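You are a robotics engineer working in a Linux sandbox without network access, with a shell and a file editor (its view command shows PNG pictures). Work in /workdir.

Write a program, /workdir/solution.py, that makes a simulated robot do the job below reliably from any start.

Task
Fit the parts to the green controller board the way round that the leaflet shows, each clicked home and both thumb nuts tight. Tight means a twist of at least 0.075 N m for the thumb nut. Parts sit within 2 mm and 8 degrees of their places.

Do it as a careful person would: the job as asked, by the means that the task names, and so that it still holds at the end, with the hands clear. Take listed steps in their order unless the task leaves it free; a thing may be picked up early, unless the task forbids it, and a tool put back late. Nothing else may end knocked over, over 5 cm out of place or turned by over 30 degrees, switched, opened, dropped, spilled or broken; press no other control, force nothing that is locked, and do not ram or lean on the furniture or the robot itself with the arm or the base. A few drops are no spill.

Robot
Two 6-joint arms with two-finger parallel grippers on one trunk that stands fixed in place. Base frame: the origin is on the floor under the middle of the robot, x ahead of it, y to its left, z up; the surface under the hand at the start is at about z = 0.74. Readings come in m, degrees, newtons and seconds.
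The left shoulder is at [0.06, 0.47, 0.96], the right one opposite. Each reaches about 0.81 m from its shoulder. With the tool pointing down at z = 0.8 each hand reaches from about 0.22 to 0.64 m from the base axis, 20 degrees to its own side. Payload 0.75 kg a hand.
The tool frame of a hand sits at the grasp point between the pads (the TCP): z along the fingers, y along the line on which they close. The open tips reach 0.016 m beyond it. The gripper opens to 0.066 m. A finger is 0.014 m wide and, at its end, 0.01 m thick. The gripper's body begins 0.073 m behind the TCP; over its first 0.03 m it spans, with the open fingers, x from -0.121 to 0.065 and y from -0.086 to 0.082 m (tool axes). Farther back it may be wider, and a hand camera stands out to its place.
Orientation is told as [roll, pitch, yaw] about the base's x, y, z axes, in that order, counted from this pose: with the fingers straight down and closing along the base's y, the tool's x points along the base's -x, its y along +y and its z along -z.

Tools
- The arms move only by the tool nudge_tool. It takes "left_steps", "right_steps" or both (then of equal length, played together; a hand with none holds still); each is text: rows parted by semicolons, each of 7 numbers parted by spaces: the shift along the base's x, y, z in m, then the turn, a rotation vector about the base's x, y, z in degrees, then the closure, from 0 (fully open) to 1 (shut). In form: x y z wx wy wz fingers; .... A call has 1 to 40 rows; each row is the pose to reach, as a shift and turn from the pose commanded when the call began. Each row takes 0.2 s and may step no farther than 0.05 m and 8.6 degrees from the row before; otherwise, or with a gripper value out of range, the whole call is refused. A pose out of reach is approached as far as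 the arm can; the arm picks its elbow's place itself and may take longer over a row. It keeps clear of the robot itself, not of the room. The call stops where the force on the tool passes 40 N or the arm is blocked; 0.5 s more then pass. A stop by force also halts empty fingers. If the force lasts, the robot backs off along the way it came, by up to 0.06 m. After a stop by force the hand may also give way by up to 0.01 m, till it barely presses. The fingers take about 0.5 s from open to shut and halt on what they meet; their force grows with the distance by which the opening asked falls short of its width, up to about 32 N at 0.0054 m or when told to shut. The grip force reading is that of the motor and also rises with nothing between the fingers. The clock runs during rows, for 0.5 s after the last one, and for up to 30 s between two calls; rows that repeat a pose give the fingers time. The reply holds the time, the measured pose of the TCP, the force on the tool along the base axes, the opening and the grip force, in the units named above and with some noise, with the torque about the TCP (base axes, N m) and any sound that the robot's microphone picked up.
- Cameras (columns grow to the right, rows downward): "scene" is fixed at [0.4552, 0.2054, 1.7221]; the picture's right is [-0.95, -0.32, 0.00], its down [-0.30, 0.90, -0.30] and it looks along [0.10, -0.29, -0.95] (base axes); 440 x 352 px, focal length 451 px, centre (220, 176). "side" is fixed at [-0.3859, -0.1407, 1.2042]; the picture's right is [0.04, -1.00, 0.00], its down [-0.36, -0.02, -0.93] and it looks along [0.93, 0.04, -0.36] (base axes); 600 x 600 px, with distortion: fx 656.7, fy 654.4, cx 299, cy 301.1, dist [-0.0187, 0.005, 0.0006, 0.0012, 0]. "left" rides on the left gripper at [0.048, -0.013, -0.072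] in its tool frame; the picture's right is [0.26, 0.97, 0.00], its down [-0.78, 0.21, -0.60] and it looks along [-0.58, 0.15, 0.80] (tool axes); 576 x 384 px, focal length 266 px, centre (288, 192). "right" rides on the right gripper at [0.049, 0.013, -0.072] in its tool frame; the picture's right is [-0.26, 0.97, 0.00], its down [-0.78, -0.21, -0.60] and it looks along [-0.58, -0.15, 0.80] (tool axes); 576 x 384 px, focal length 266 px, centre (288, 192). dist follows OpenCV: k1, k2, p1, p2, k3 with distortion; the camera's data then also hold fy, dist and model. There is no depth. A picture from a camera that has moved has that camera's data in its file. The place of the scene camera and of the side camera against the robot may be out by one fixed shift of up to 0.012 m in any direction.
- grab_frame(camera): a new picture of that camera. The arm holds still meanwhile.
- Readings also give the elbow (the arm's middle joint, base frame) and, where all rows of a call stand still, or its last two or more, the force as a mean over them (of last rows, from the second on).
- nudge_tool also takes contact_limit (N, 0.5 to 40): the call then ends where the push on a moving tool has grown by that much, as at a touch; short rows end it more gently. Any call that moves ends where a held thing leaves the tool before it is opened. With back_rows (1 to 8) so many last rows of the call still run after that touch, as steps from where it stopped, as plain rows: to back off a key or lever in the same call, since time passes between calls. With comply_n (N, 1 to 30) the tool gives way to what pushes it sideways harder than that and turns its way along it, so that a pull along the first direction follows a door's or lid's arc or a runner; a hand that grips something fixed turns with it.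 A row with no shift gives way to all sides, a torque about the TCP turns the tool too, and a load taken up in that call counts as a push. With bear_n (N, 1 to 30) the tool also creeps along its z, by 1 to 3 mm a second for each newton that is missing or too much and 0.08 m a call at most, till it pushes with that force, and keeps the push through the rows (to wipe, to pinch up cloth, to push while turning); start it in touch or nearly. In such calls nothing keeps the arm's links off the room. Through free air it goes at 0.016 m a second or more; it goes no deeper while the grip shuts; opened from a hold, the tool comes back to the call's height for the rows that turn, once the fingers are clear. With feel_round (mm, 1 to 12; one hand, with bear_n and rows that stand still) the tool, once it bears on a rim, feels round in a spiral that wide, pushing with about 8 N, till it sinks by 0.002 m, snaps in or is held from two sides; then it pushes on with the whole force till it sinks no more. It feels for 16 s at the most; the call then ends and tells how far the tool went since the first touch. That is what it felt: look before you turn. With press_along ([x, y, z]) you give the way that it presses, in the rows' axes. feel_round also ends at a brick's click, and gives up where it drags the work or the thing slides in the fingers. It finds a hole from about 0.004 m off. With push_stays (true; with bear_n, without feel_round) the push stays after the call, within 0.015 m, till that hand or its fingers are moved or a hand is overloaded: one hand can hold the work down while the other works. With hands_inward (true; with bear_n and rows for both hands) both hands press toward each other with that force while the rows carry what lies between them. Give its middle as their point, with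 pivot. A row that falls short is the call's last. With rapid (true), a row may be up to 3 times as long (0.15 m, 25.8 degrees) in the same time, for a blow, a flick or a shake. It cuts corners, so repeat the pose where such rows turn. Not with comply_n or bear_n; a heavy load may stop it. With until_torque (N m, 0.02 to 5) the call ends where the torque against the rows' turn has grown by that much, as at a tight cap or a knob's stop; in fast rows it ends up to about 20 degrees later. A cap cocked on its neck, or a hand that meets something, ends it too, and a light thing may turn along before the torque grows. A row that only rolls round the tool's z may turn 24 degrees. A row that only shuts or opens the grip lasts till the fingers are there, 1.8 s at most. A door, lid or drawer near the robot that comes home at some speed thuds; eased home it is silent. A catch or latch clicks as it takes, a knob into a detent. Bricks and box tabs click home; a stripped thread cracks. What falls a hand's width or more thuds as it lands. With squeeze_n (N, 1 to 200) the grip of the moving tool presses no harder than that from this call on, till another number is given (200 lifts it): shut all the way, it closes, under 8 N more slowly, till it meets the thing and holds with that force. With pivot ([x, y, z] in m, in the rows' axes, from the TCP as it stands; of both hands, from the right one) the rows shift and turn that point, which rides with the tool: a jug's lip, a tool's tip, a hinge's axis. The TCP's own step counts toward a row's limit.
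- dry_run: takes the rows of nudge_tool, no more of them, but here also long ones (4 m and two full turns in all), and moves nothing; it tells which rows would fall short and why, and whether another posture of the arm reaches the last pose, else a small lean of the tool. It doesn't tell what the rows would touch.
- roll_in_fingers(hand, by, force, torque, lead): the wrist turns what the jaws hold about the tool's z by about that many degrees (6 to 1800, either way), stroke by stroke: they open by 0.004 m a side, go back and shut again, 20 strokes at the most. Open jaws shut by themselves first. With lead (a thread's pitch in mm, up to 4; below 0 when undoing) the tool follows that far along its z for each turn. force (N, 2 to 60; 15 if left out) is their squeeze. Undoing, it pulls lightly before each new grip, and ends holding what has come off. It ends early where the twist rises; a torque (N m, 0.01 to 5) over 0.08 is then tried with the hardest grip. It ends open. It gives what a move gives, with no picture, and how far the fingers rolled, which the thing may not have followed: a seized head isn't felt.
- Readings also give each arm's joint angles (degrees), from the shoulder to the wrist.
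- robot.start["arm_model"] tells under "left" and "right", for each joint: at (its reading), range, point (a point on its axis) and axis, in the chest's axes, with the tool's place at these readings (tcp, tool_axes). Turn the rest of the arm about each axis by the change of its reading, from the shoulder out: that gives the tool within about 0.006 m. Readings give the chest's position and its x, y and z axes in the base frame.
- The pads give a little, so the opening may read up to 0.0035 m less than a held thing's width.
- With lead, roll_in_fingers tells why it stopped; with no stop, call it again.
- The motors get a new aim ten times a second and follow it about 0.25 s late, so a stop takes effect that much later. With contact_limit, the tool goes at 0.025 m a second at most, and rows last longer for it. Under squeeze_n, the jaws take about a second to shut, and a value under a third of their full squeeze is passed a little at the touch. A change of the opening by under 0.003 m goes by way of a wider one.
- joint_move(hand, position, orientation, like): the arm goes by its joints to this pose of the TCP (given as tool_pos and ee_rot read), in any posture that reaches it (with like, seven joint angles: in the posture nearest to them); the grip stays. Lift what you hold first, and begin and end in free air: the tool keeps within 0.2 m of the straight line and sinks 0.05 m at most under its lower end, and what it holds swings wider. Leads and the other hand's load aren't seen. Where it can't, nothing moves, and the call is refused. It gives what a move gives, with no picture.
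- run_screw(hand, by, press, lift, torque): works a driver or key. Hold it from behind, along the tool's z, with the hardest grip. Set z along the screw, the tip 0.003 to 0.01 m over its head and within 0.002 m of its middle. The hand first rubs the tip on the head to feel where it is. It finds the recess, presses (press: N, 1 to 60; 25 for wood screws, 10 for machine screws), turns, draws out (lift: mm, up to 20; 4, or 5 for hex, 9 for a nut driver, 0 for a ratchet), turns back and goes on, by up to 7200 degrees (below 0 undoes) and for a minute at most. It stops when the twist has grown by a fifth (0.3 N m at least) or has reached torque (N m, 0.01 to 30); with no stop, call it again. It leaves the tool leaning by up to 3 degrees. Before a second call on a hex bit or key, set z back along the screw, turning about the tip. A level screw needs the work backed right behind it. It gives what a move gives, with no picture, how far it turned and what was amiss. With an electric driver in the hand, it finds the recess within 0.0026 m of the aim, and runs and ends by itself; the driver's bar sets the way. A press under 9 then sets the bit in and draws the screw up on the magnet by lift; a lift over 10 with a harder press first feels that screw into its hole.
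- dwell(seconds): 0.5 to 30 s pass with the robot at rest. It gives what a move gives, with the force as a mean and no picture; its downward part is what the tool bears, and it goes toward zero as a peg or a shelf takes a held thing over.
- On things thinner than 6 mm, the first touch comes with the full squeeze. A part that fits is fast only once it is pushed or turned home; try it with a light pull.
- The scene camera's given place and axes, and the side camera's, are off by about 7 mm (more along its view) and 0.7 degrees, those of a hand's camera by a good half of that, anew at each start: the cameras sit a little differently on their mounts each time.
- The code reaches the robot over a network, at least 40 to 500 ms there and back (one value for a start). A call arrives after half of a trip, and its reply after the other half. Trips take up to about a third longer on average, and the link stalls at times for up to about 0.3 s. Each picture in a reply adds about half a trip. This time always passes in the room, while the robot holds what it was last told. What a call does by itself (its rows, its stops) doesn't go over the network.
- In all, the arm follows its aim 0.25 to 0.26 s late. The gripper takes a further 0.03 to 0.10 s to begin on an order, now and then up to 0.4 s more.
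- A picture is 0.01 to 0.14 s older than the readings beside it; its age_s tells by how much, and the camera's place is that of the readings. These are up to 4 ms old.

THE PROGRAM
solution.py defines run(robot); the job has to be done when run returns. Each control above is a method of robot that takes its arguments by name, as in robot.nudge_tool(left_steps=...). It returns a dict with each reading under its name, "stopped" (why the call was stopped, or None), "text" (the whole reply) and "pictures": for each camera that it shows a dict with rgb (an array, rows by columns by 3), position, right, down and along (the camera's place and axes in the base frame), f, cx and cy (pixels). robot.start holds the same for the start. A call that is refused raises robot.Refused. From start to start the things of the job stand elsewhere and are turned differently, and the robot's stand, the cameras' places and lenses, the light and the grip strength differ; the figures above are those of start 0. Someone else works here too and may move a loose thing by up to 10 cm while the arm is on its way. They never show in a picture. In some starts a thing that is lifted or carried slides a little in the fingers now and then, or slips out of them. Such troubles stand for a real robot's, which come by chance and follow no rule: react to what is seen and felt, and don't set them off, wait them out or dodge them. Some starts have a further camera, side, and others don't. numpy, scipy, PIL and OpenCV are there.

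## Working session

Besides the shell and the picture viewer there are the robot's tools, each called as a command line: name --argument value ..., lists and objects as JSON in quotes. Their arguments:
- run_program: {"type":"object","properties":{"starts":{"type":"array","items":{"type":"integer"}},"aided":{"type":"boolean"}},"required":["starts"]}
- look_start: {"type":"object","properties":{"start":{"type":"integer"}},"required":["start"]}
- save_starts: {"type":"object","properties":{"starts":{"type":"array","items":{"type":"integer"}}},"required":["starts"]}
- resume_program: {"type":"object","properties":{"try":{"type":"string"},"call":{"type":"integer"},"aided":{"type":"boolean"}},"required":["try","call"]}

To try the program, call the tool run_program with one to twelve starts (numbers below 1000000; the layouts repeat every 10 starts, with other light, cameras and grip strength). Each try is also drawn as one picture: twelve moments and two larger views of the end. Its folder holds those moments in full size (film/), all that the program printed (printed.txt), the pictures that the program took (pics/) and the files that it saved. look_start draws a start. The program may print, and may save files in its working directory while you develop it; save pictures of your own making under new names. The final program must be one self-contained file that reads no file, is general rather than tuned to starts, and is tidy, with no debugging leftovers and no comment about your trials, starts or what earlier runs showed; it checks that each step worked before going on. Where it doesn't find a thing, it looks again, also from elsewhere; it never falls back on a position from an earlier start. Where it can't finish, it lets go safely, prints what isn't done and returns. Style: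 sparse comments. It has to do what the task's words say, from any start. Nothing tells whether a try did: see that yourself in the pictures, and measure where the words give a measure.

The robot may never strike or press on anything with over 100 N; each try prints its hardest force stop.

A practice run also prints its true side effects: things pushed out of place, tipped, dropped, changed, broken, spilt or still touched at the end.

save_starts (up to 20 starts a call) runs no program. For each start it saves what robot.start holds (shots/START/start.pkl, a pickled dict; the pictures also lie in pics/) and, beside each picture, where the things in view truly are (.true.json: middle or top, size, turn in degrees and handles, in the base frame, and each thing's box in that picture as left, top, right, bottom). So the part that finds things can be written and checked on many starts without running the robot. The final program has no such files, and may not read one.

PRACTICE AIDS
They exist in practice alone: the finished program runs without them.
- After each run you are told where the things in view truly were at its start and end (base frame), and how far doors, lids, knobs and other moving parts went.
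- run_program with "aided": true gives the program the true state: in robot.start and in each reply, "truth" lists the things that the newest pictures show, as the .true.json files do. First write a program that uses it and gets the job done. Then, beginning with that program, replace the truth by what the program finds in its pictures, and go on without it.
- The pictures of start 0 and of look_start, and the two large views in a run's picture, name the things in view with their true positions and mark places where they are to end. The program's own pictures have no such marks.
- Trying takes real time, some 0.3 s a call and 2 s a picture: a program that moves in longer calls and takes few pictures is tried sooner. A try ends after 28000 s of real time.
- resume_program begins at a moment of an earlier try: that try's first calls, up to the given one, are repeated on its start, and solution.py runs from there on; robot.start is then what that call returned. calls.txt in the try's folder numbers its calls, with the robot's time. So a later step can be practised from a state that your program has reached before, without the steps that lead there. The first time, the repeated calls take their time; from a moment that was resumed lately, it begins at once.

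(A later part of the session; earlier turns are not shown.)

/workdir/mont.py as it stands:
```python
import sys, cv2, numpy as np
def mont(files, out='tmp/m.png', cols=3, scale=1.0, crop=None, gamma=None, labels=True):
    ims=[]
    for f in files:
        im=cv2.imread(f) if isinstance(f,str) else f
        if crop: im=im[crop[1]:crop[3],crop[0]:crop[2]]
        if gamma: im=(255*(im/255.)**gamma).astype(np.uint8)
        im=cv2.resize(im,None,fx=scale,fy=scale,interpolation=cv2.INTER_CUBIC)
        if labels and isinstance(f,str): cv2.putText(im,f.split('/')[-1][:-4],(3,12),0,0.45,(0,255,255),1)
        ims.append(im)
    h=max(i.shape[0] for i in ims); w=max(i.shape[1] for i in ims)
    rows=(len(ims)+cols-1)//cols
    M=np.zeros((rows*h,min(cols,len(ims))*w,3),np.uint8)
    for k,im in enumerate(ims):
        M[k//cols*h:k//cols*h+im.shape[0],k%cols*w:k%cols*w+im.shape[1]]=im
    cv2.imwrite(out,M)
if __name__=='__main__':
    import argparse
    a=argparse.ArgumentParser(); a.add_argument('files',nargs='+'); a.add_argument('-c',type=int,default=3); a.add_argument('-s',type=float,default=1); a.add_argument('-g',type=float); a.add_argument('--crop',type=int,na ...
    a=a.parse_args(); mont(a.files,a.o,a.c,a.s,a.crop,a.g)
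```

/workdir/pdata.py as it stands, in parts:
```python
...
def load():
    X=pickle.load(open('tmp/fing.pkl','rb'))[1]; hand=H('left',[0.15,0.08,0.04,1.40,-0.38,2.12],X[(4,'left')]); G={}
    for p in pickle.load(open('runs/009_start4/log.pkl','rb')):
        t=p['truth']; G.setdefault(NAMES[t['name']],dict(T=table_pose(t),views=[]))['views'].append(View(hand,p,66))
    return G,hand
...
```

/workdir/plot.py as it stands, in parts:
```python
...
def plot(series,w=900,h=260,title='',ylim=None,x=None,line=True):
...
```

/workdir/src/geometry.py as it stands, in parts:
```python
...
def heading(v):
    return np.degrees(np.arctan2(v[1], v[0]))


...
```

View /workdir/tmp/m.png

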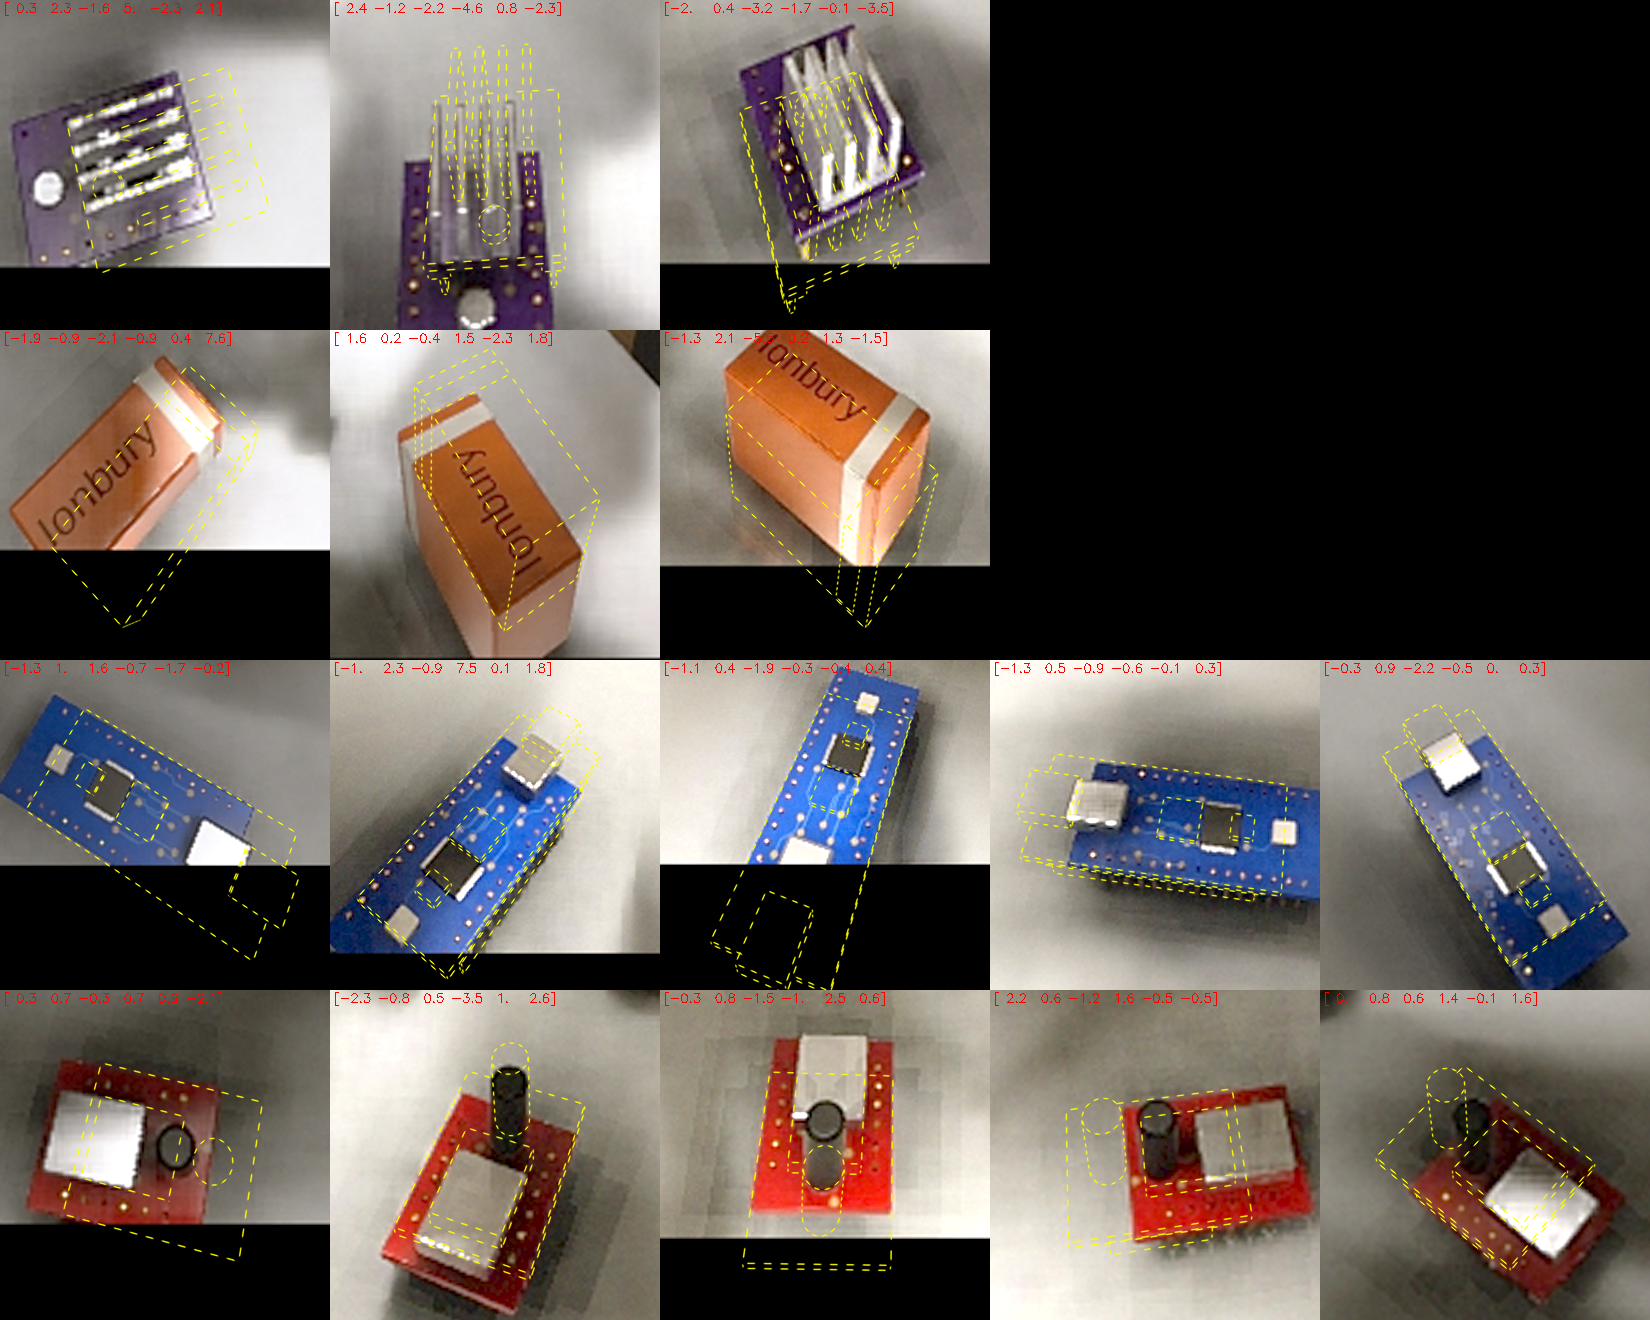

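```bash
cd /workdir && sed -i "s/\[0.15,0.08,0.04,1.40,-0.38,2.12\]/[-0.7,0.08,0.04,1.40,-0.38,2.12]/" pdata.py && python pdata.py dri rel pro rad
```

```text
(no output)
```

View /workdir/tmp/m.png

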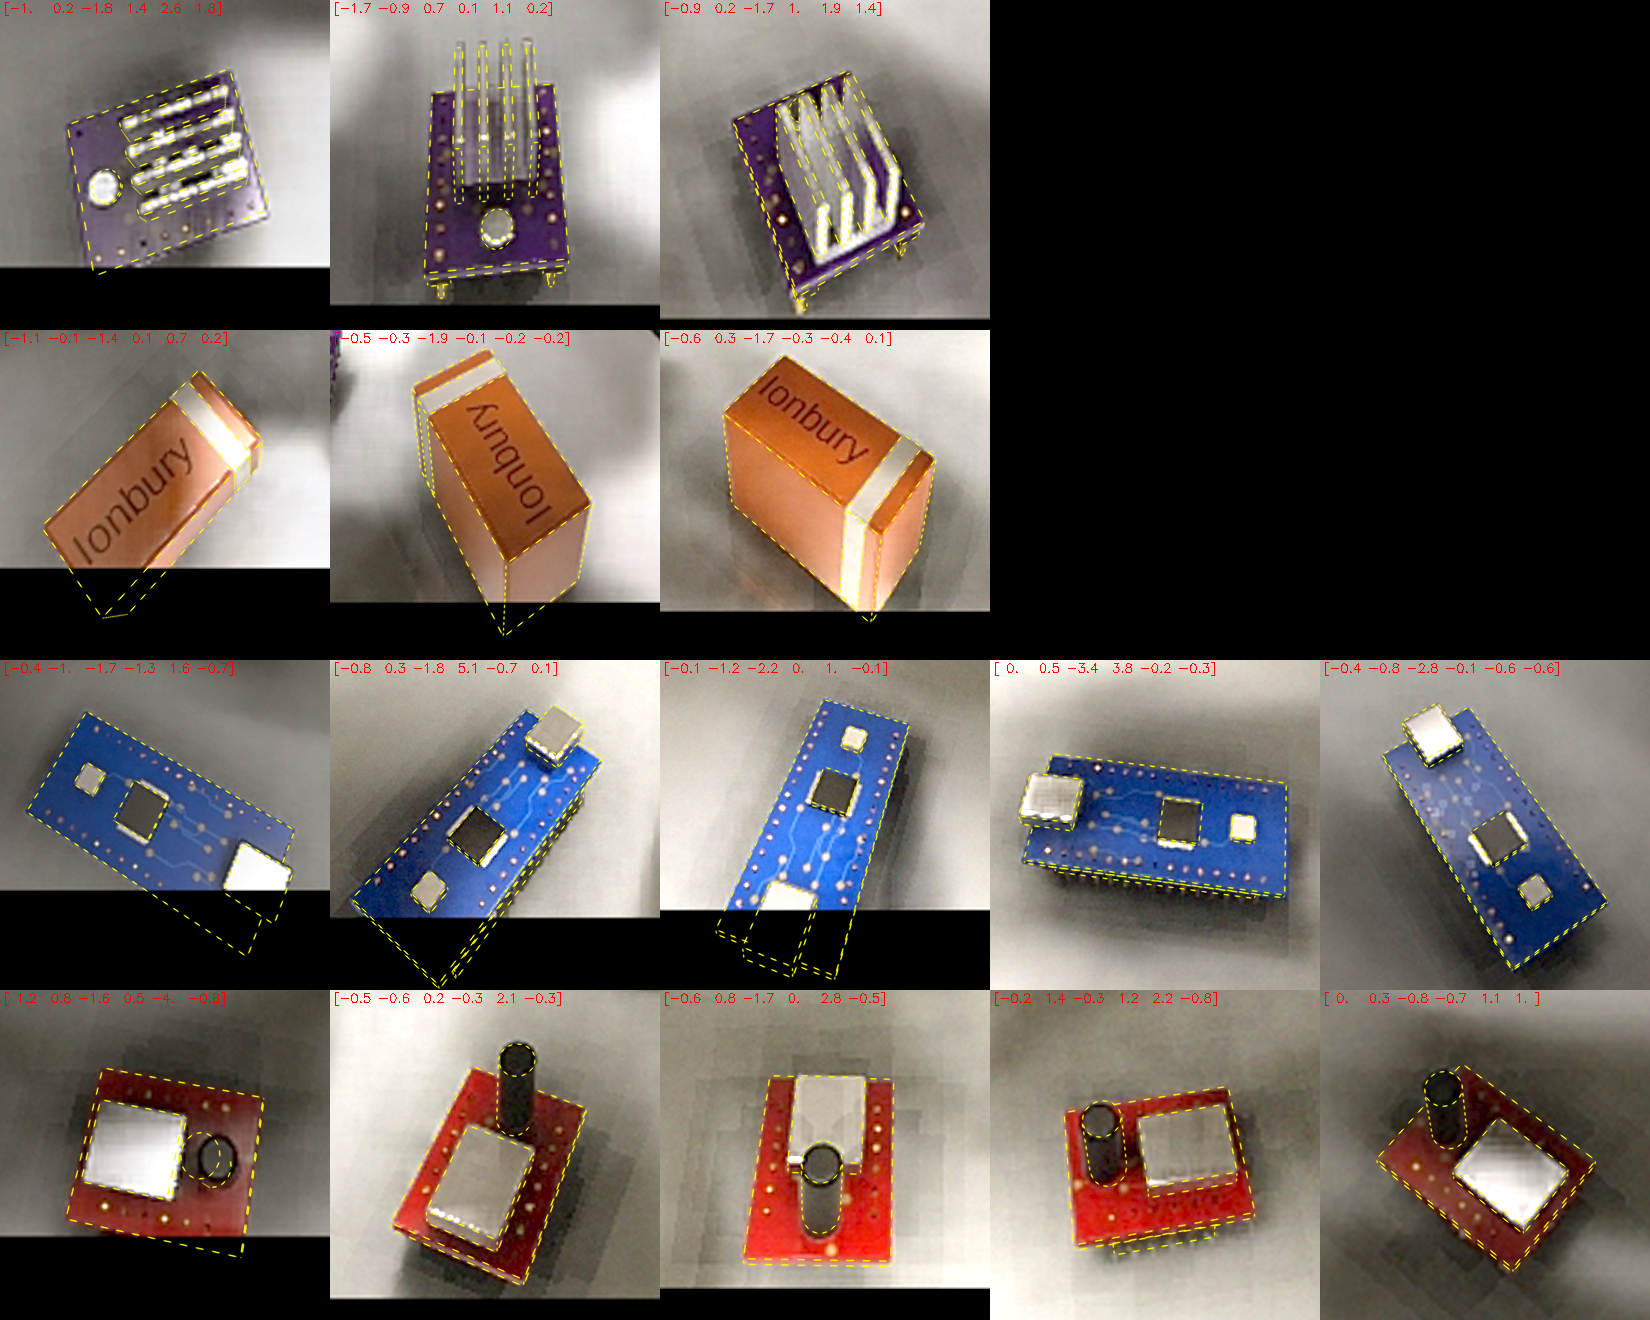

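```bash
cd /workdir && python pdata.py dis wide nar fuse nut knob && python -c "
import cv2; im=cv2.imread('tmp/m.png'); cv2.imwrite('tmp/m.png',cv2.resize(im,None,fx=0.85,fy=0.85,interpolation=cv2.INTER_AREA))"
```

```text
(no output)
```

View /workdir/tmp/m.png

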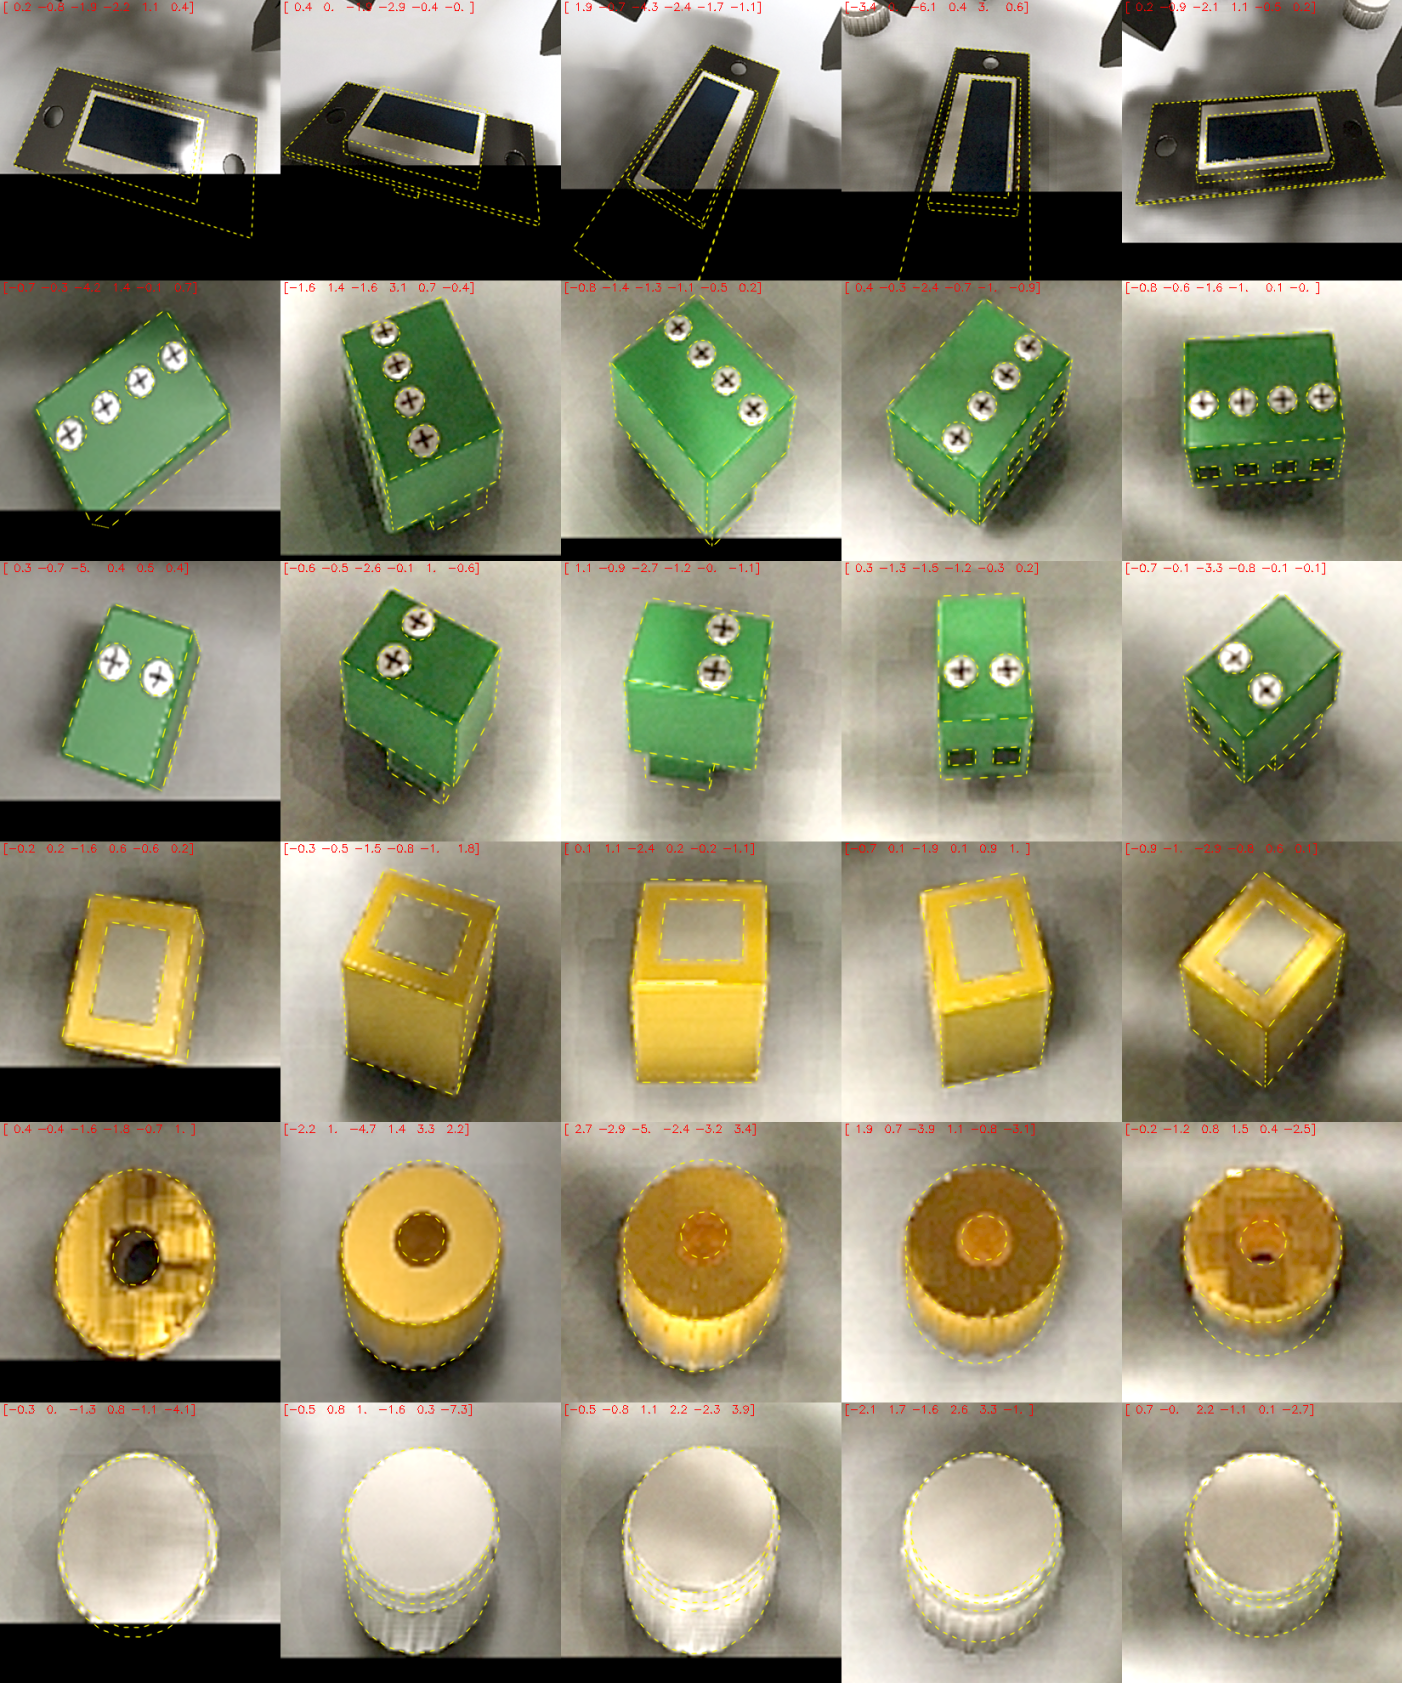

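```bash
cd /workdir && cat > tmp/f2.py <<'E'
import sys; sys.path.insert(0,'/workdir')
from xh import *
from plot import plot
from mont import mont
X=[];Y=[]
for run in ('010_start3','010_start7'):
    D=pickle.load(open(f'runs/{run}/log.pkl','rb'))['A']
    X.append(np.array([b['qc']-a['q'] for a,b in zip(D,D[1:]) if b['tag'] in('down','stay')])); Y.append(np.array([b['q']-a['q'] for a,b in zip(D,D[1:]) if b['tag'] in('down','stay')]))
ims=[plot([y[:,j] for y in Y],w=520,h=400,x=[x[:,j].clip(-3,2) for x in X],line=False,title='dq vs qc-q joint %d'%j) for j in range(6)]
mont(ims,cols=3)
E
python tmp/f2.py
```

```text
(no output)
```

View /workdir/tmp/m.png

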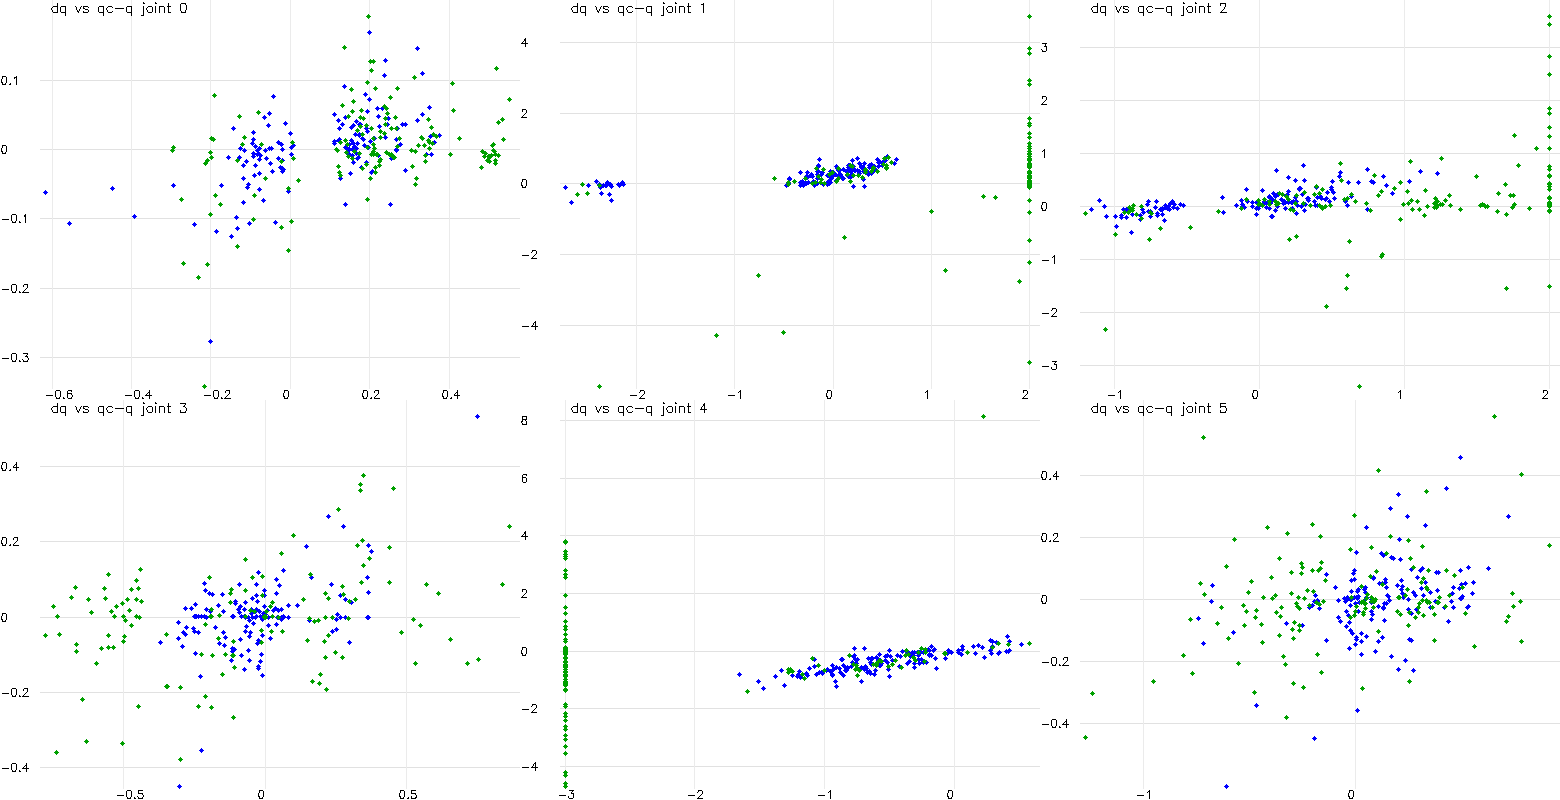

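```bash
cd /workdir && python - <<'E'
import sys; sys.path.insert(0,'/workdir')
from xh import *
D=pickle.load(open('runs/010_start7/log.pkl','rb'))['A']
prev=0
for k,t in enumerate(D):
    extra=[l for l in t['text'].split('\n') if not l.startswith(('left_','right_','chest','clock','left joints'))]
    if extra: print(k,t['tag'],t['q'],t['qc'],extra)
for k in range(40,70): t=D[k]; print(k,t['tag'],t['q'],t['q']-t['qc'])
E
```

```text
60 arrive [-69.71  28.5   90.09  -0.    61.91  -0.01] [-69.81  30.55  90.98  -0.    58.09   0.07] ["left hand out of reach, approached as far as the arm can: row 2 (row 2: the arm would meet the robot's body; short by 0.007 m and 0.0 degrees)"]
61 down [-69.72  28.51  90.15  -0.    61.84  -0.02] [-69.51  30.85  91.11   0.    57.66   0.07] ["left hand out of reach, approached as far as the arm can: row 1 (row 1: the arm would meet the robot's body; short by 0.004 m and 0.0 degrees)"]
62 down [-69.72  28.49  90.26  -0.    61.75  -0.02] [-69.51  31.15  91.24   0.    57.23   0.07] ["left hand out of reach, approached as far as the arm can: row 1 (row 1: the arm would meet the robot's body; short by 0.003 m and 0.0 degrees)"]
64 down [-69.74  28.55  90.26   0.    61.79   0.06] [-69.51  31.78  91.47   0.    56.38   0.07] ["left hand out of reach, approached as far as the arm can: row 1 (row 1: the arm would meet the robot's body; short by 0.003 m and 0.0 degrees)"]
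99 arrive [-67.52   5.19 126.34   0.55  48.43  19.72] [-67.02  13.23 129.05   0.06  36.84  20.09] ["left hand out of reach, approached as far as the arm can: row 5 (row 5: the arm would meet the robot's body; short by 0.007 m and 0.0 degrees)"]
101 down [-67.56   5.22 126.58   0.6   48.26  19.65] [-67.02  14.17 129.33   0.06  35.62  20.09] ["left hand out of reach, approached as far as the arm can: row 1 (row 1: the arm would meet the robot's body; short by 0.003 m and 0.0 degrees)"]
104 down [-67.51   5.28 126.59   0.52  48.31  19.75] [-67.02  15.6  129.7    0.06  33.81  20.09] ["left hand out of reach, approached as far as the arm can: row 1 (row 1: the arm would meet the robot's body; short by 0.003 m and 0.0 degrees)"]
105 down [-67.52   5.27 126.63   0.52  48.28  19.74] [-67.02  16.09 129.82   0.06  33.2   20.09] ["left hand out of reach, approached as far as the arm can: row 1 (row 1: the arm would meet the robot's body; short by 0.003 m and 0.0 degrees)"]
106 down [-67.53   5.28 126.67   0.52  48.23  19.73] [-67.02  16.59 129.92   0.06  32.6   20.09] ["left hand out of reach, approached as far as the arm can: row 1 (row 1: the arm would meet the robot's body; short by 0.003 m and 0.0 degrees)"]
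107 down [-67.52   5.3  126.69   0.56  48.28  19.7 ] [-67.02  17.09 130.02   0.06  32.    20.09] ["left hand out of reach, approached as far as the arm can: row 1 (row 1: the arm would meet the robot's body; short by 0.003 m and 0.0 degrees)"]
40 down [-58.66  18.49 116.89   0.04  44.52 -15.49] [ 0.12 -0.07  0.12 -0.02  0.11 -0.08]
41 down [-58.65  18.92 116.86   0.04  44.13 -15.48] [ 0.13 -0.12  0.09 -0.02  0.2  -0.07]
42 down [-58.61  19.53 117.     0.    43.47 -15.41] [ 0.18  0.03 -0.07 -0.06  0.07  0.01]
43 stay [-58.68  19.25 117.1   -0.04  43.74 -15.46] [ 0.1   2.22  0.04 -0.1  -0.07 -0.04]
44 stay [-58.65  19.5  117.     0.18  43.43 -15.48] [-0.17  0.04  0.81  0.12 -0.01 -0.07]
45 stay [-58.66  19.46 116.79   0.08  43.56 -15.32] [-0.18  2.33  0.59  0.01 -0.17  0.1 ]
46  [-48.23  20.36  98.23   0.16  62.16  33.79] [-0.29  0.09  0.87  0.16 -0.22 -0.78]
47 arrive [-47.97  25.58 100.63   0.18  54.18  34.12] [-0.18  0.19  0.09  0.11  0.1  -0.27]
48 down [-47.93  25.83 100.77   0.07  53.84  34.23] [-0.13  0.11  0.24  0.01  0.22 -0.17]
49 down [-47.86  26.35 100.67   0.01  53.35  34.43] [-0.07  0.34  0.65 -0.06  0.26  0.04]
50 down [-48.05  26.56 100.6    0.17  52.87  34.14] [ 0.05  0.36 -0.3   0.11  0.3  -0.32]
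51 down [-48.02  26.97 100.63   0.11  52.7   34.21] [-0.22  0.51 -0.38  0.05  0.64 -0.25]
52 down [-48.04  27.13 100.65   0.21  52.46  34.13] [-0.24  0.44 -0.46  0.15  0.85 -0.33]
53 down [-47.98  27.14 101.15   0.06  51.07  34.48] [-0.18  0.1  -0.06 -0.    0.2   0.02]
54 down [-47.94  27.39 101.38   0.06  50.59  34.53] [-0.14 -0.    0.07 -0.   -0.    0.02]
55 down [-47.92  28.13 101.26   0.07  50.69  34.53] [-0.13  0.18  0.63  0.01  0.35  0.02]
56 stay [-47.91  28.16 101.31   0.18  50.56  34.47] [-0.12  0.21 -0.02  0.12  0.22 -0.03]
57 stay [-47.91  28.16 101.34   0.25  50.62  34.43] [-0.12  0.21  0.01  0.19  0.28 -0.08]
58 stay [-47.91  28.16 101.38   0.25  50.57  34.42] [-0.12  0.21  0.05  0.19  0.23 -0.08]
59  [-69.56  26.43  88.85   0.    65.71   0.24] [ 0.1   0.34  1.04  0.   -0.39  0.33]
60 arrive [-69.71  28.5   90.09  -0.    61.91  -0.01] [ 0.1  -2.05 -0.9  -0.    3.82 -0.08]
61 down [-69.72  28.51  90.15  -0.    61.84  -0.02] [-0.21 -2.34 -0.97 -0.    4.18 -0.09]
62 down [-69.72  28.49  90.26  -0.    61.75  -0.02] [-0.21 -2.67 -0.98 -0.    4.52 -0.09]
63 down [-69.73  28.54  90.21  -0.    61.85  -0.03] [-0.22 -2.92 -1.15 -0.    5.05 -0.1 ]
64 down [-69.74  28.55  90.26   0.    61.79   0.06] [-0.22 -3.23 -1.21  0.    5.41 -0.01]
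65 down [-69.76  28.56  90.29   0.    61.75   0.04] [-0.25 -3.54 -1.28  0.    5.79 -0.03]
66 down [-69.77  28.61  90.24   0.    61.85   0.03] [-0.26 -3.8  -1.44  0.    6.31 -0.04]
67 down [-69.77  28.61  90.29   0.    61.8    0.03] [-0.26 -4.13 -1.48  0.    6.68 -0.04]
68 down [-69.79  28.61  90.3    0.    61.78   0.01] [-0.27 -4.45 -1.56  0.    7.08 -0.06]
69 stay [-69.77  28.59  90.32   0.    61.79   0.03] [-0.26 -4.47 -1.55  0.    7.09 -0.04]
```

```bash
cd /workdir && python - <<'E'
import sys; sys.path.insert(0,'/workdir')
from xh import *
D=pickle.load(open('runs/010_start7/log.pkl','rb'))['A']
for k,t in enumerate(D):
    if t['tag']=='arrive': print(k,t['T'][:3,3],t['target'][:3,3],heading(-t['T'][:3,0]).round(),'out of' in t['text'], D[k+8]['T'][2,3].round())
E
python mont.py start0/pics/000_side.png shots/3/pics/000_scene.png shots/7/pics/000_scene.png -c 3 -g 0.6
```

```text
8 [367.1  13.  828.4] [368.95  11.48 830.  ] -30.0 False 806.0
21 [307.6 138.1 834.3] [306.74 137.39 830.  ] -15.0 False 807.0
34 [249.  160.2 831.7] [248.83 160.26 830.  ] -43.0 False 805.0
47 [344.2 155.4 828. ] [345.07 154.   830.  ] -82.0 False 806.0
60 [218.5  41.2 852. ] [219.78  38.98 830.  ] -70.0 True 850.0
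73 [283.8 153.3 876.7] [286.82 151.42 830.  ] -30.0 False 806.0
86 [318.9  58.6 818.5] [318.15  60.05 830.  ] -65.0 False 810.0
99 [180.3 183.  854.8] [179.13 186.99 830.  ] -88.0 True 853.0
112 [400.   78.8 856.6] [397.69  83.68 830.  ] -88.0 False 813.0
125 [316.1  40.1 837.7] [314.27  44.72 830.  ] -100.0 False 809.0
138 [345.3 244.6 848.9] [348.05 244.36 830.  ] -68.0 False 805.0
151 [421.5 106.2 796.6] [422.18 107.37 830.  ] -29.0 False 802.0
164 [286.1 210.1 856.8] [283.52 215.47 830.  ] -8.0 False 802.0
177 [388.9  83.6 786.8] [387.58  85.32 830.  ] -50.0 False 804.0
```

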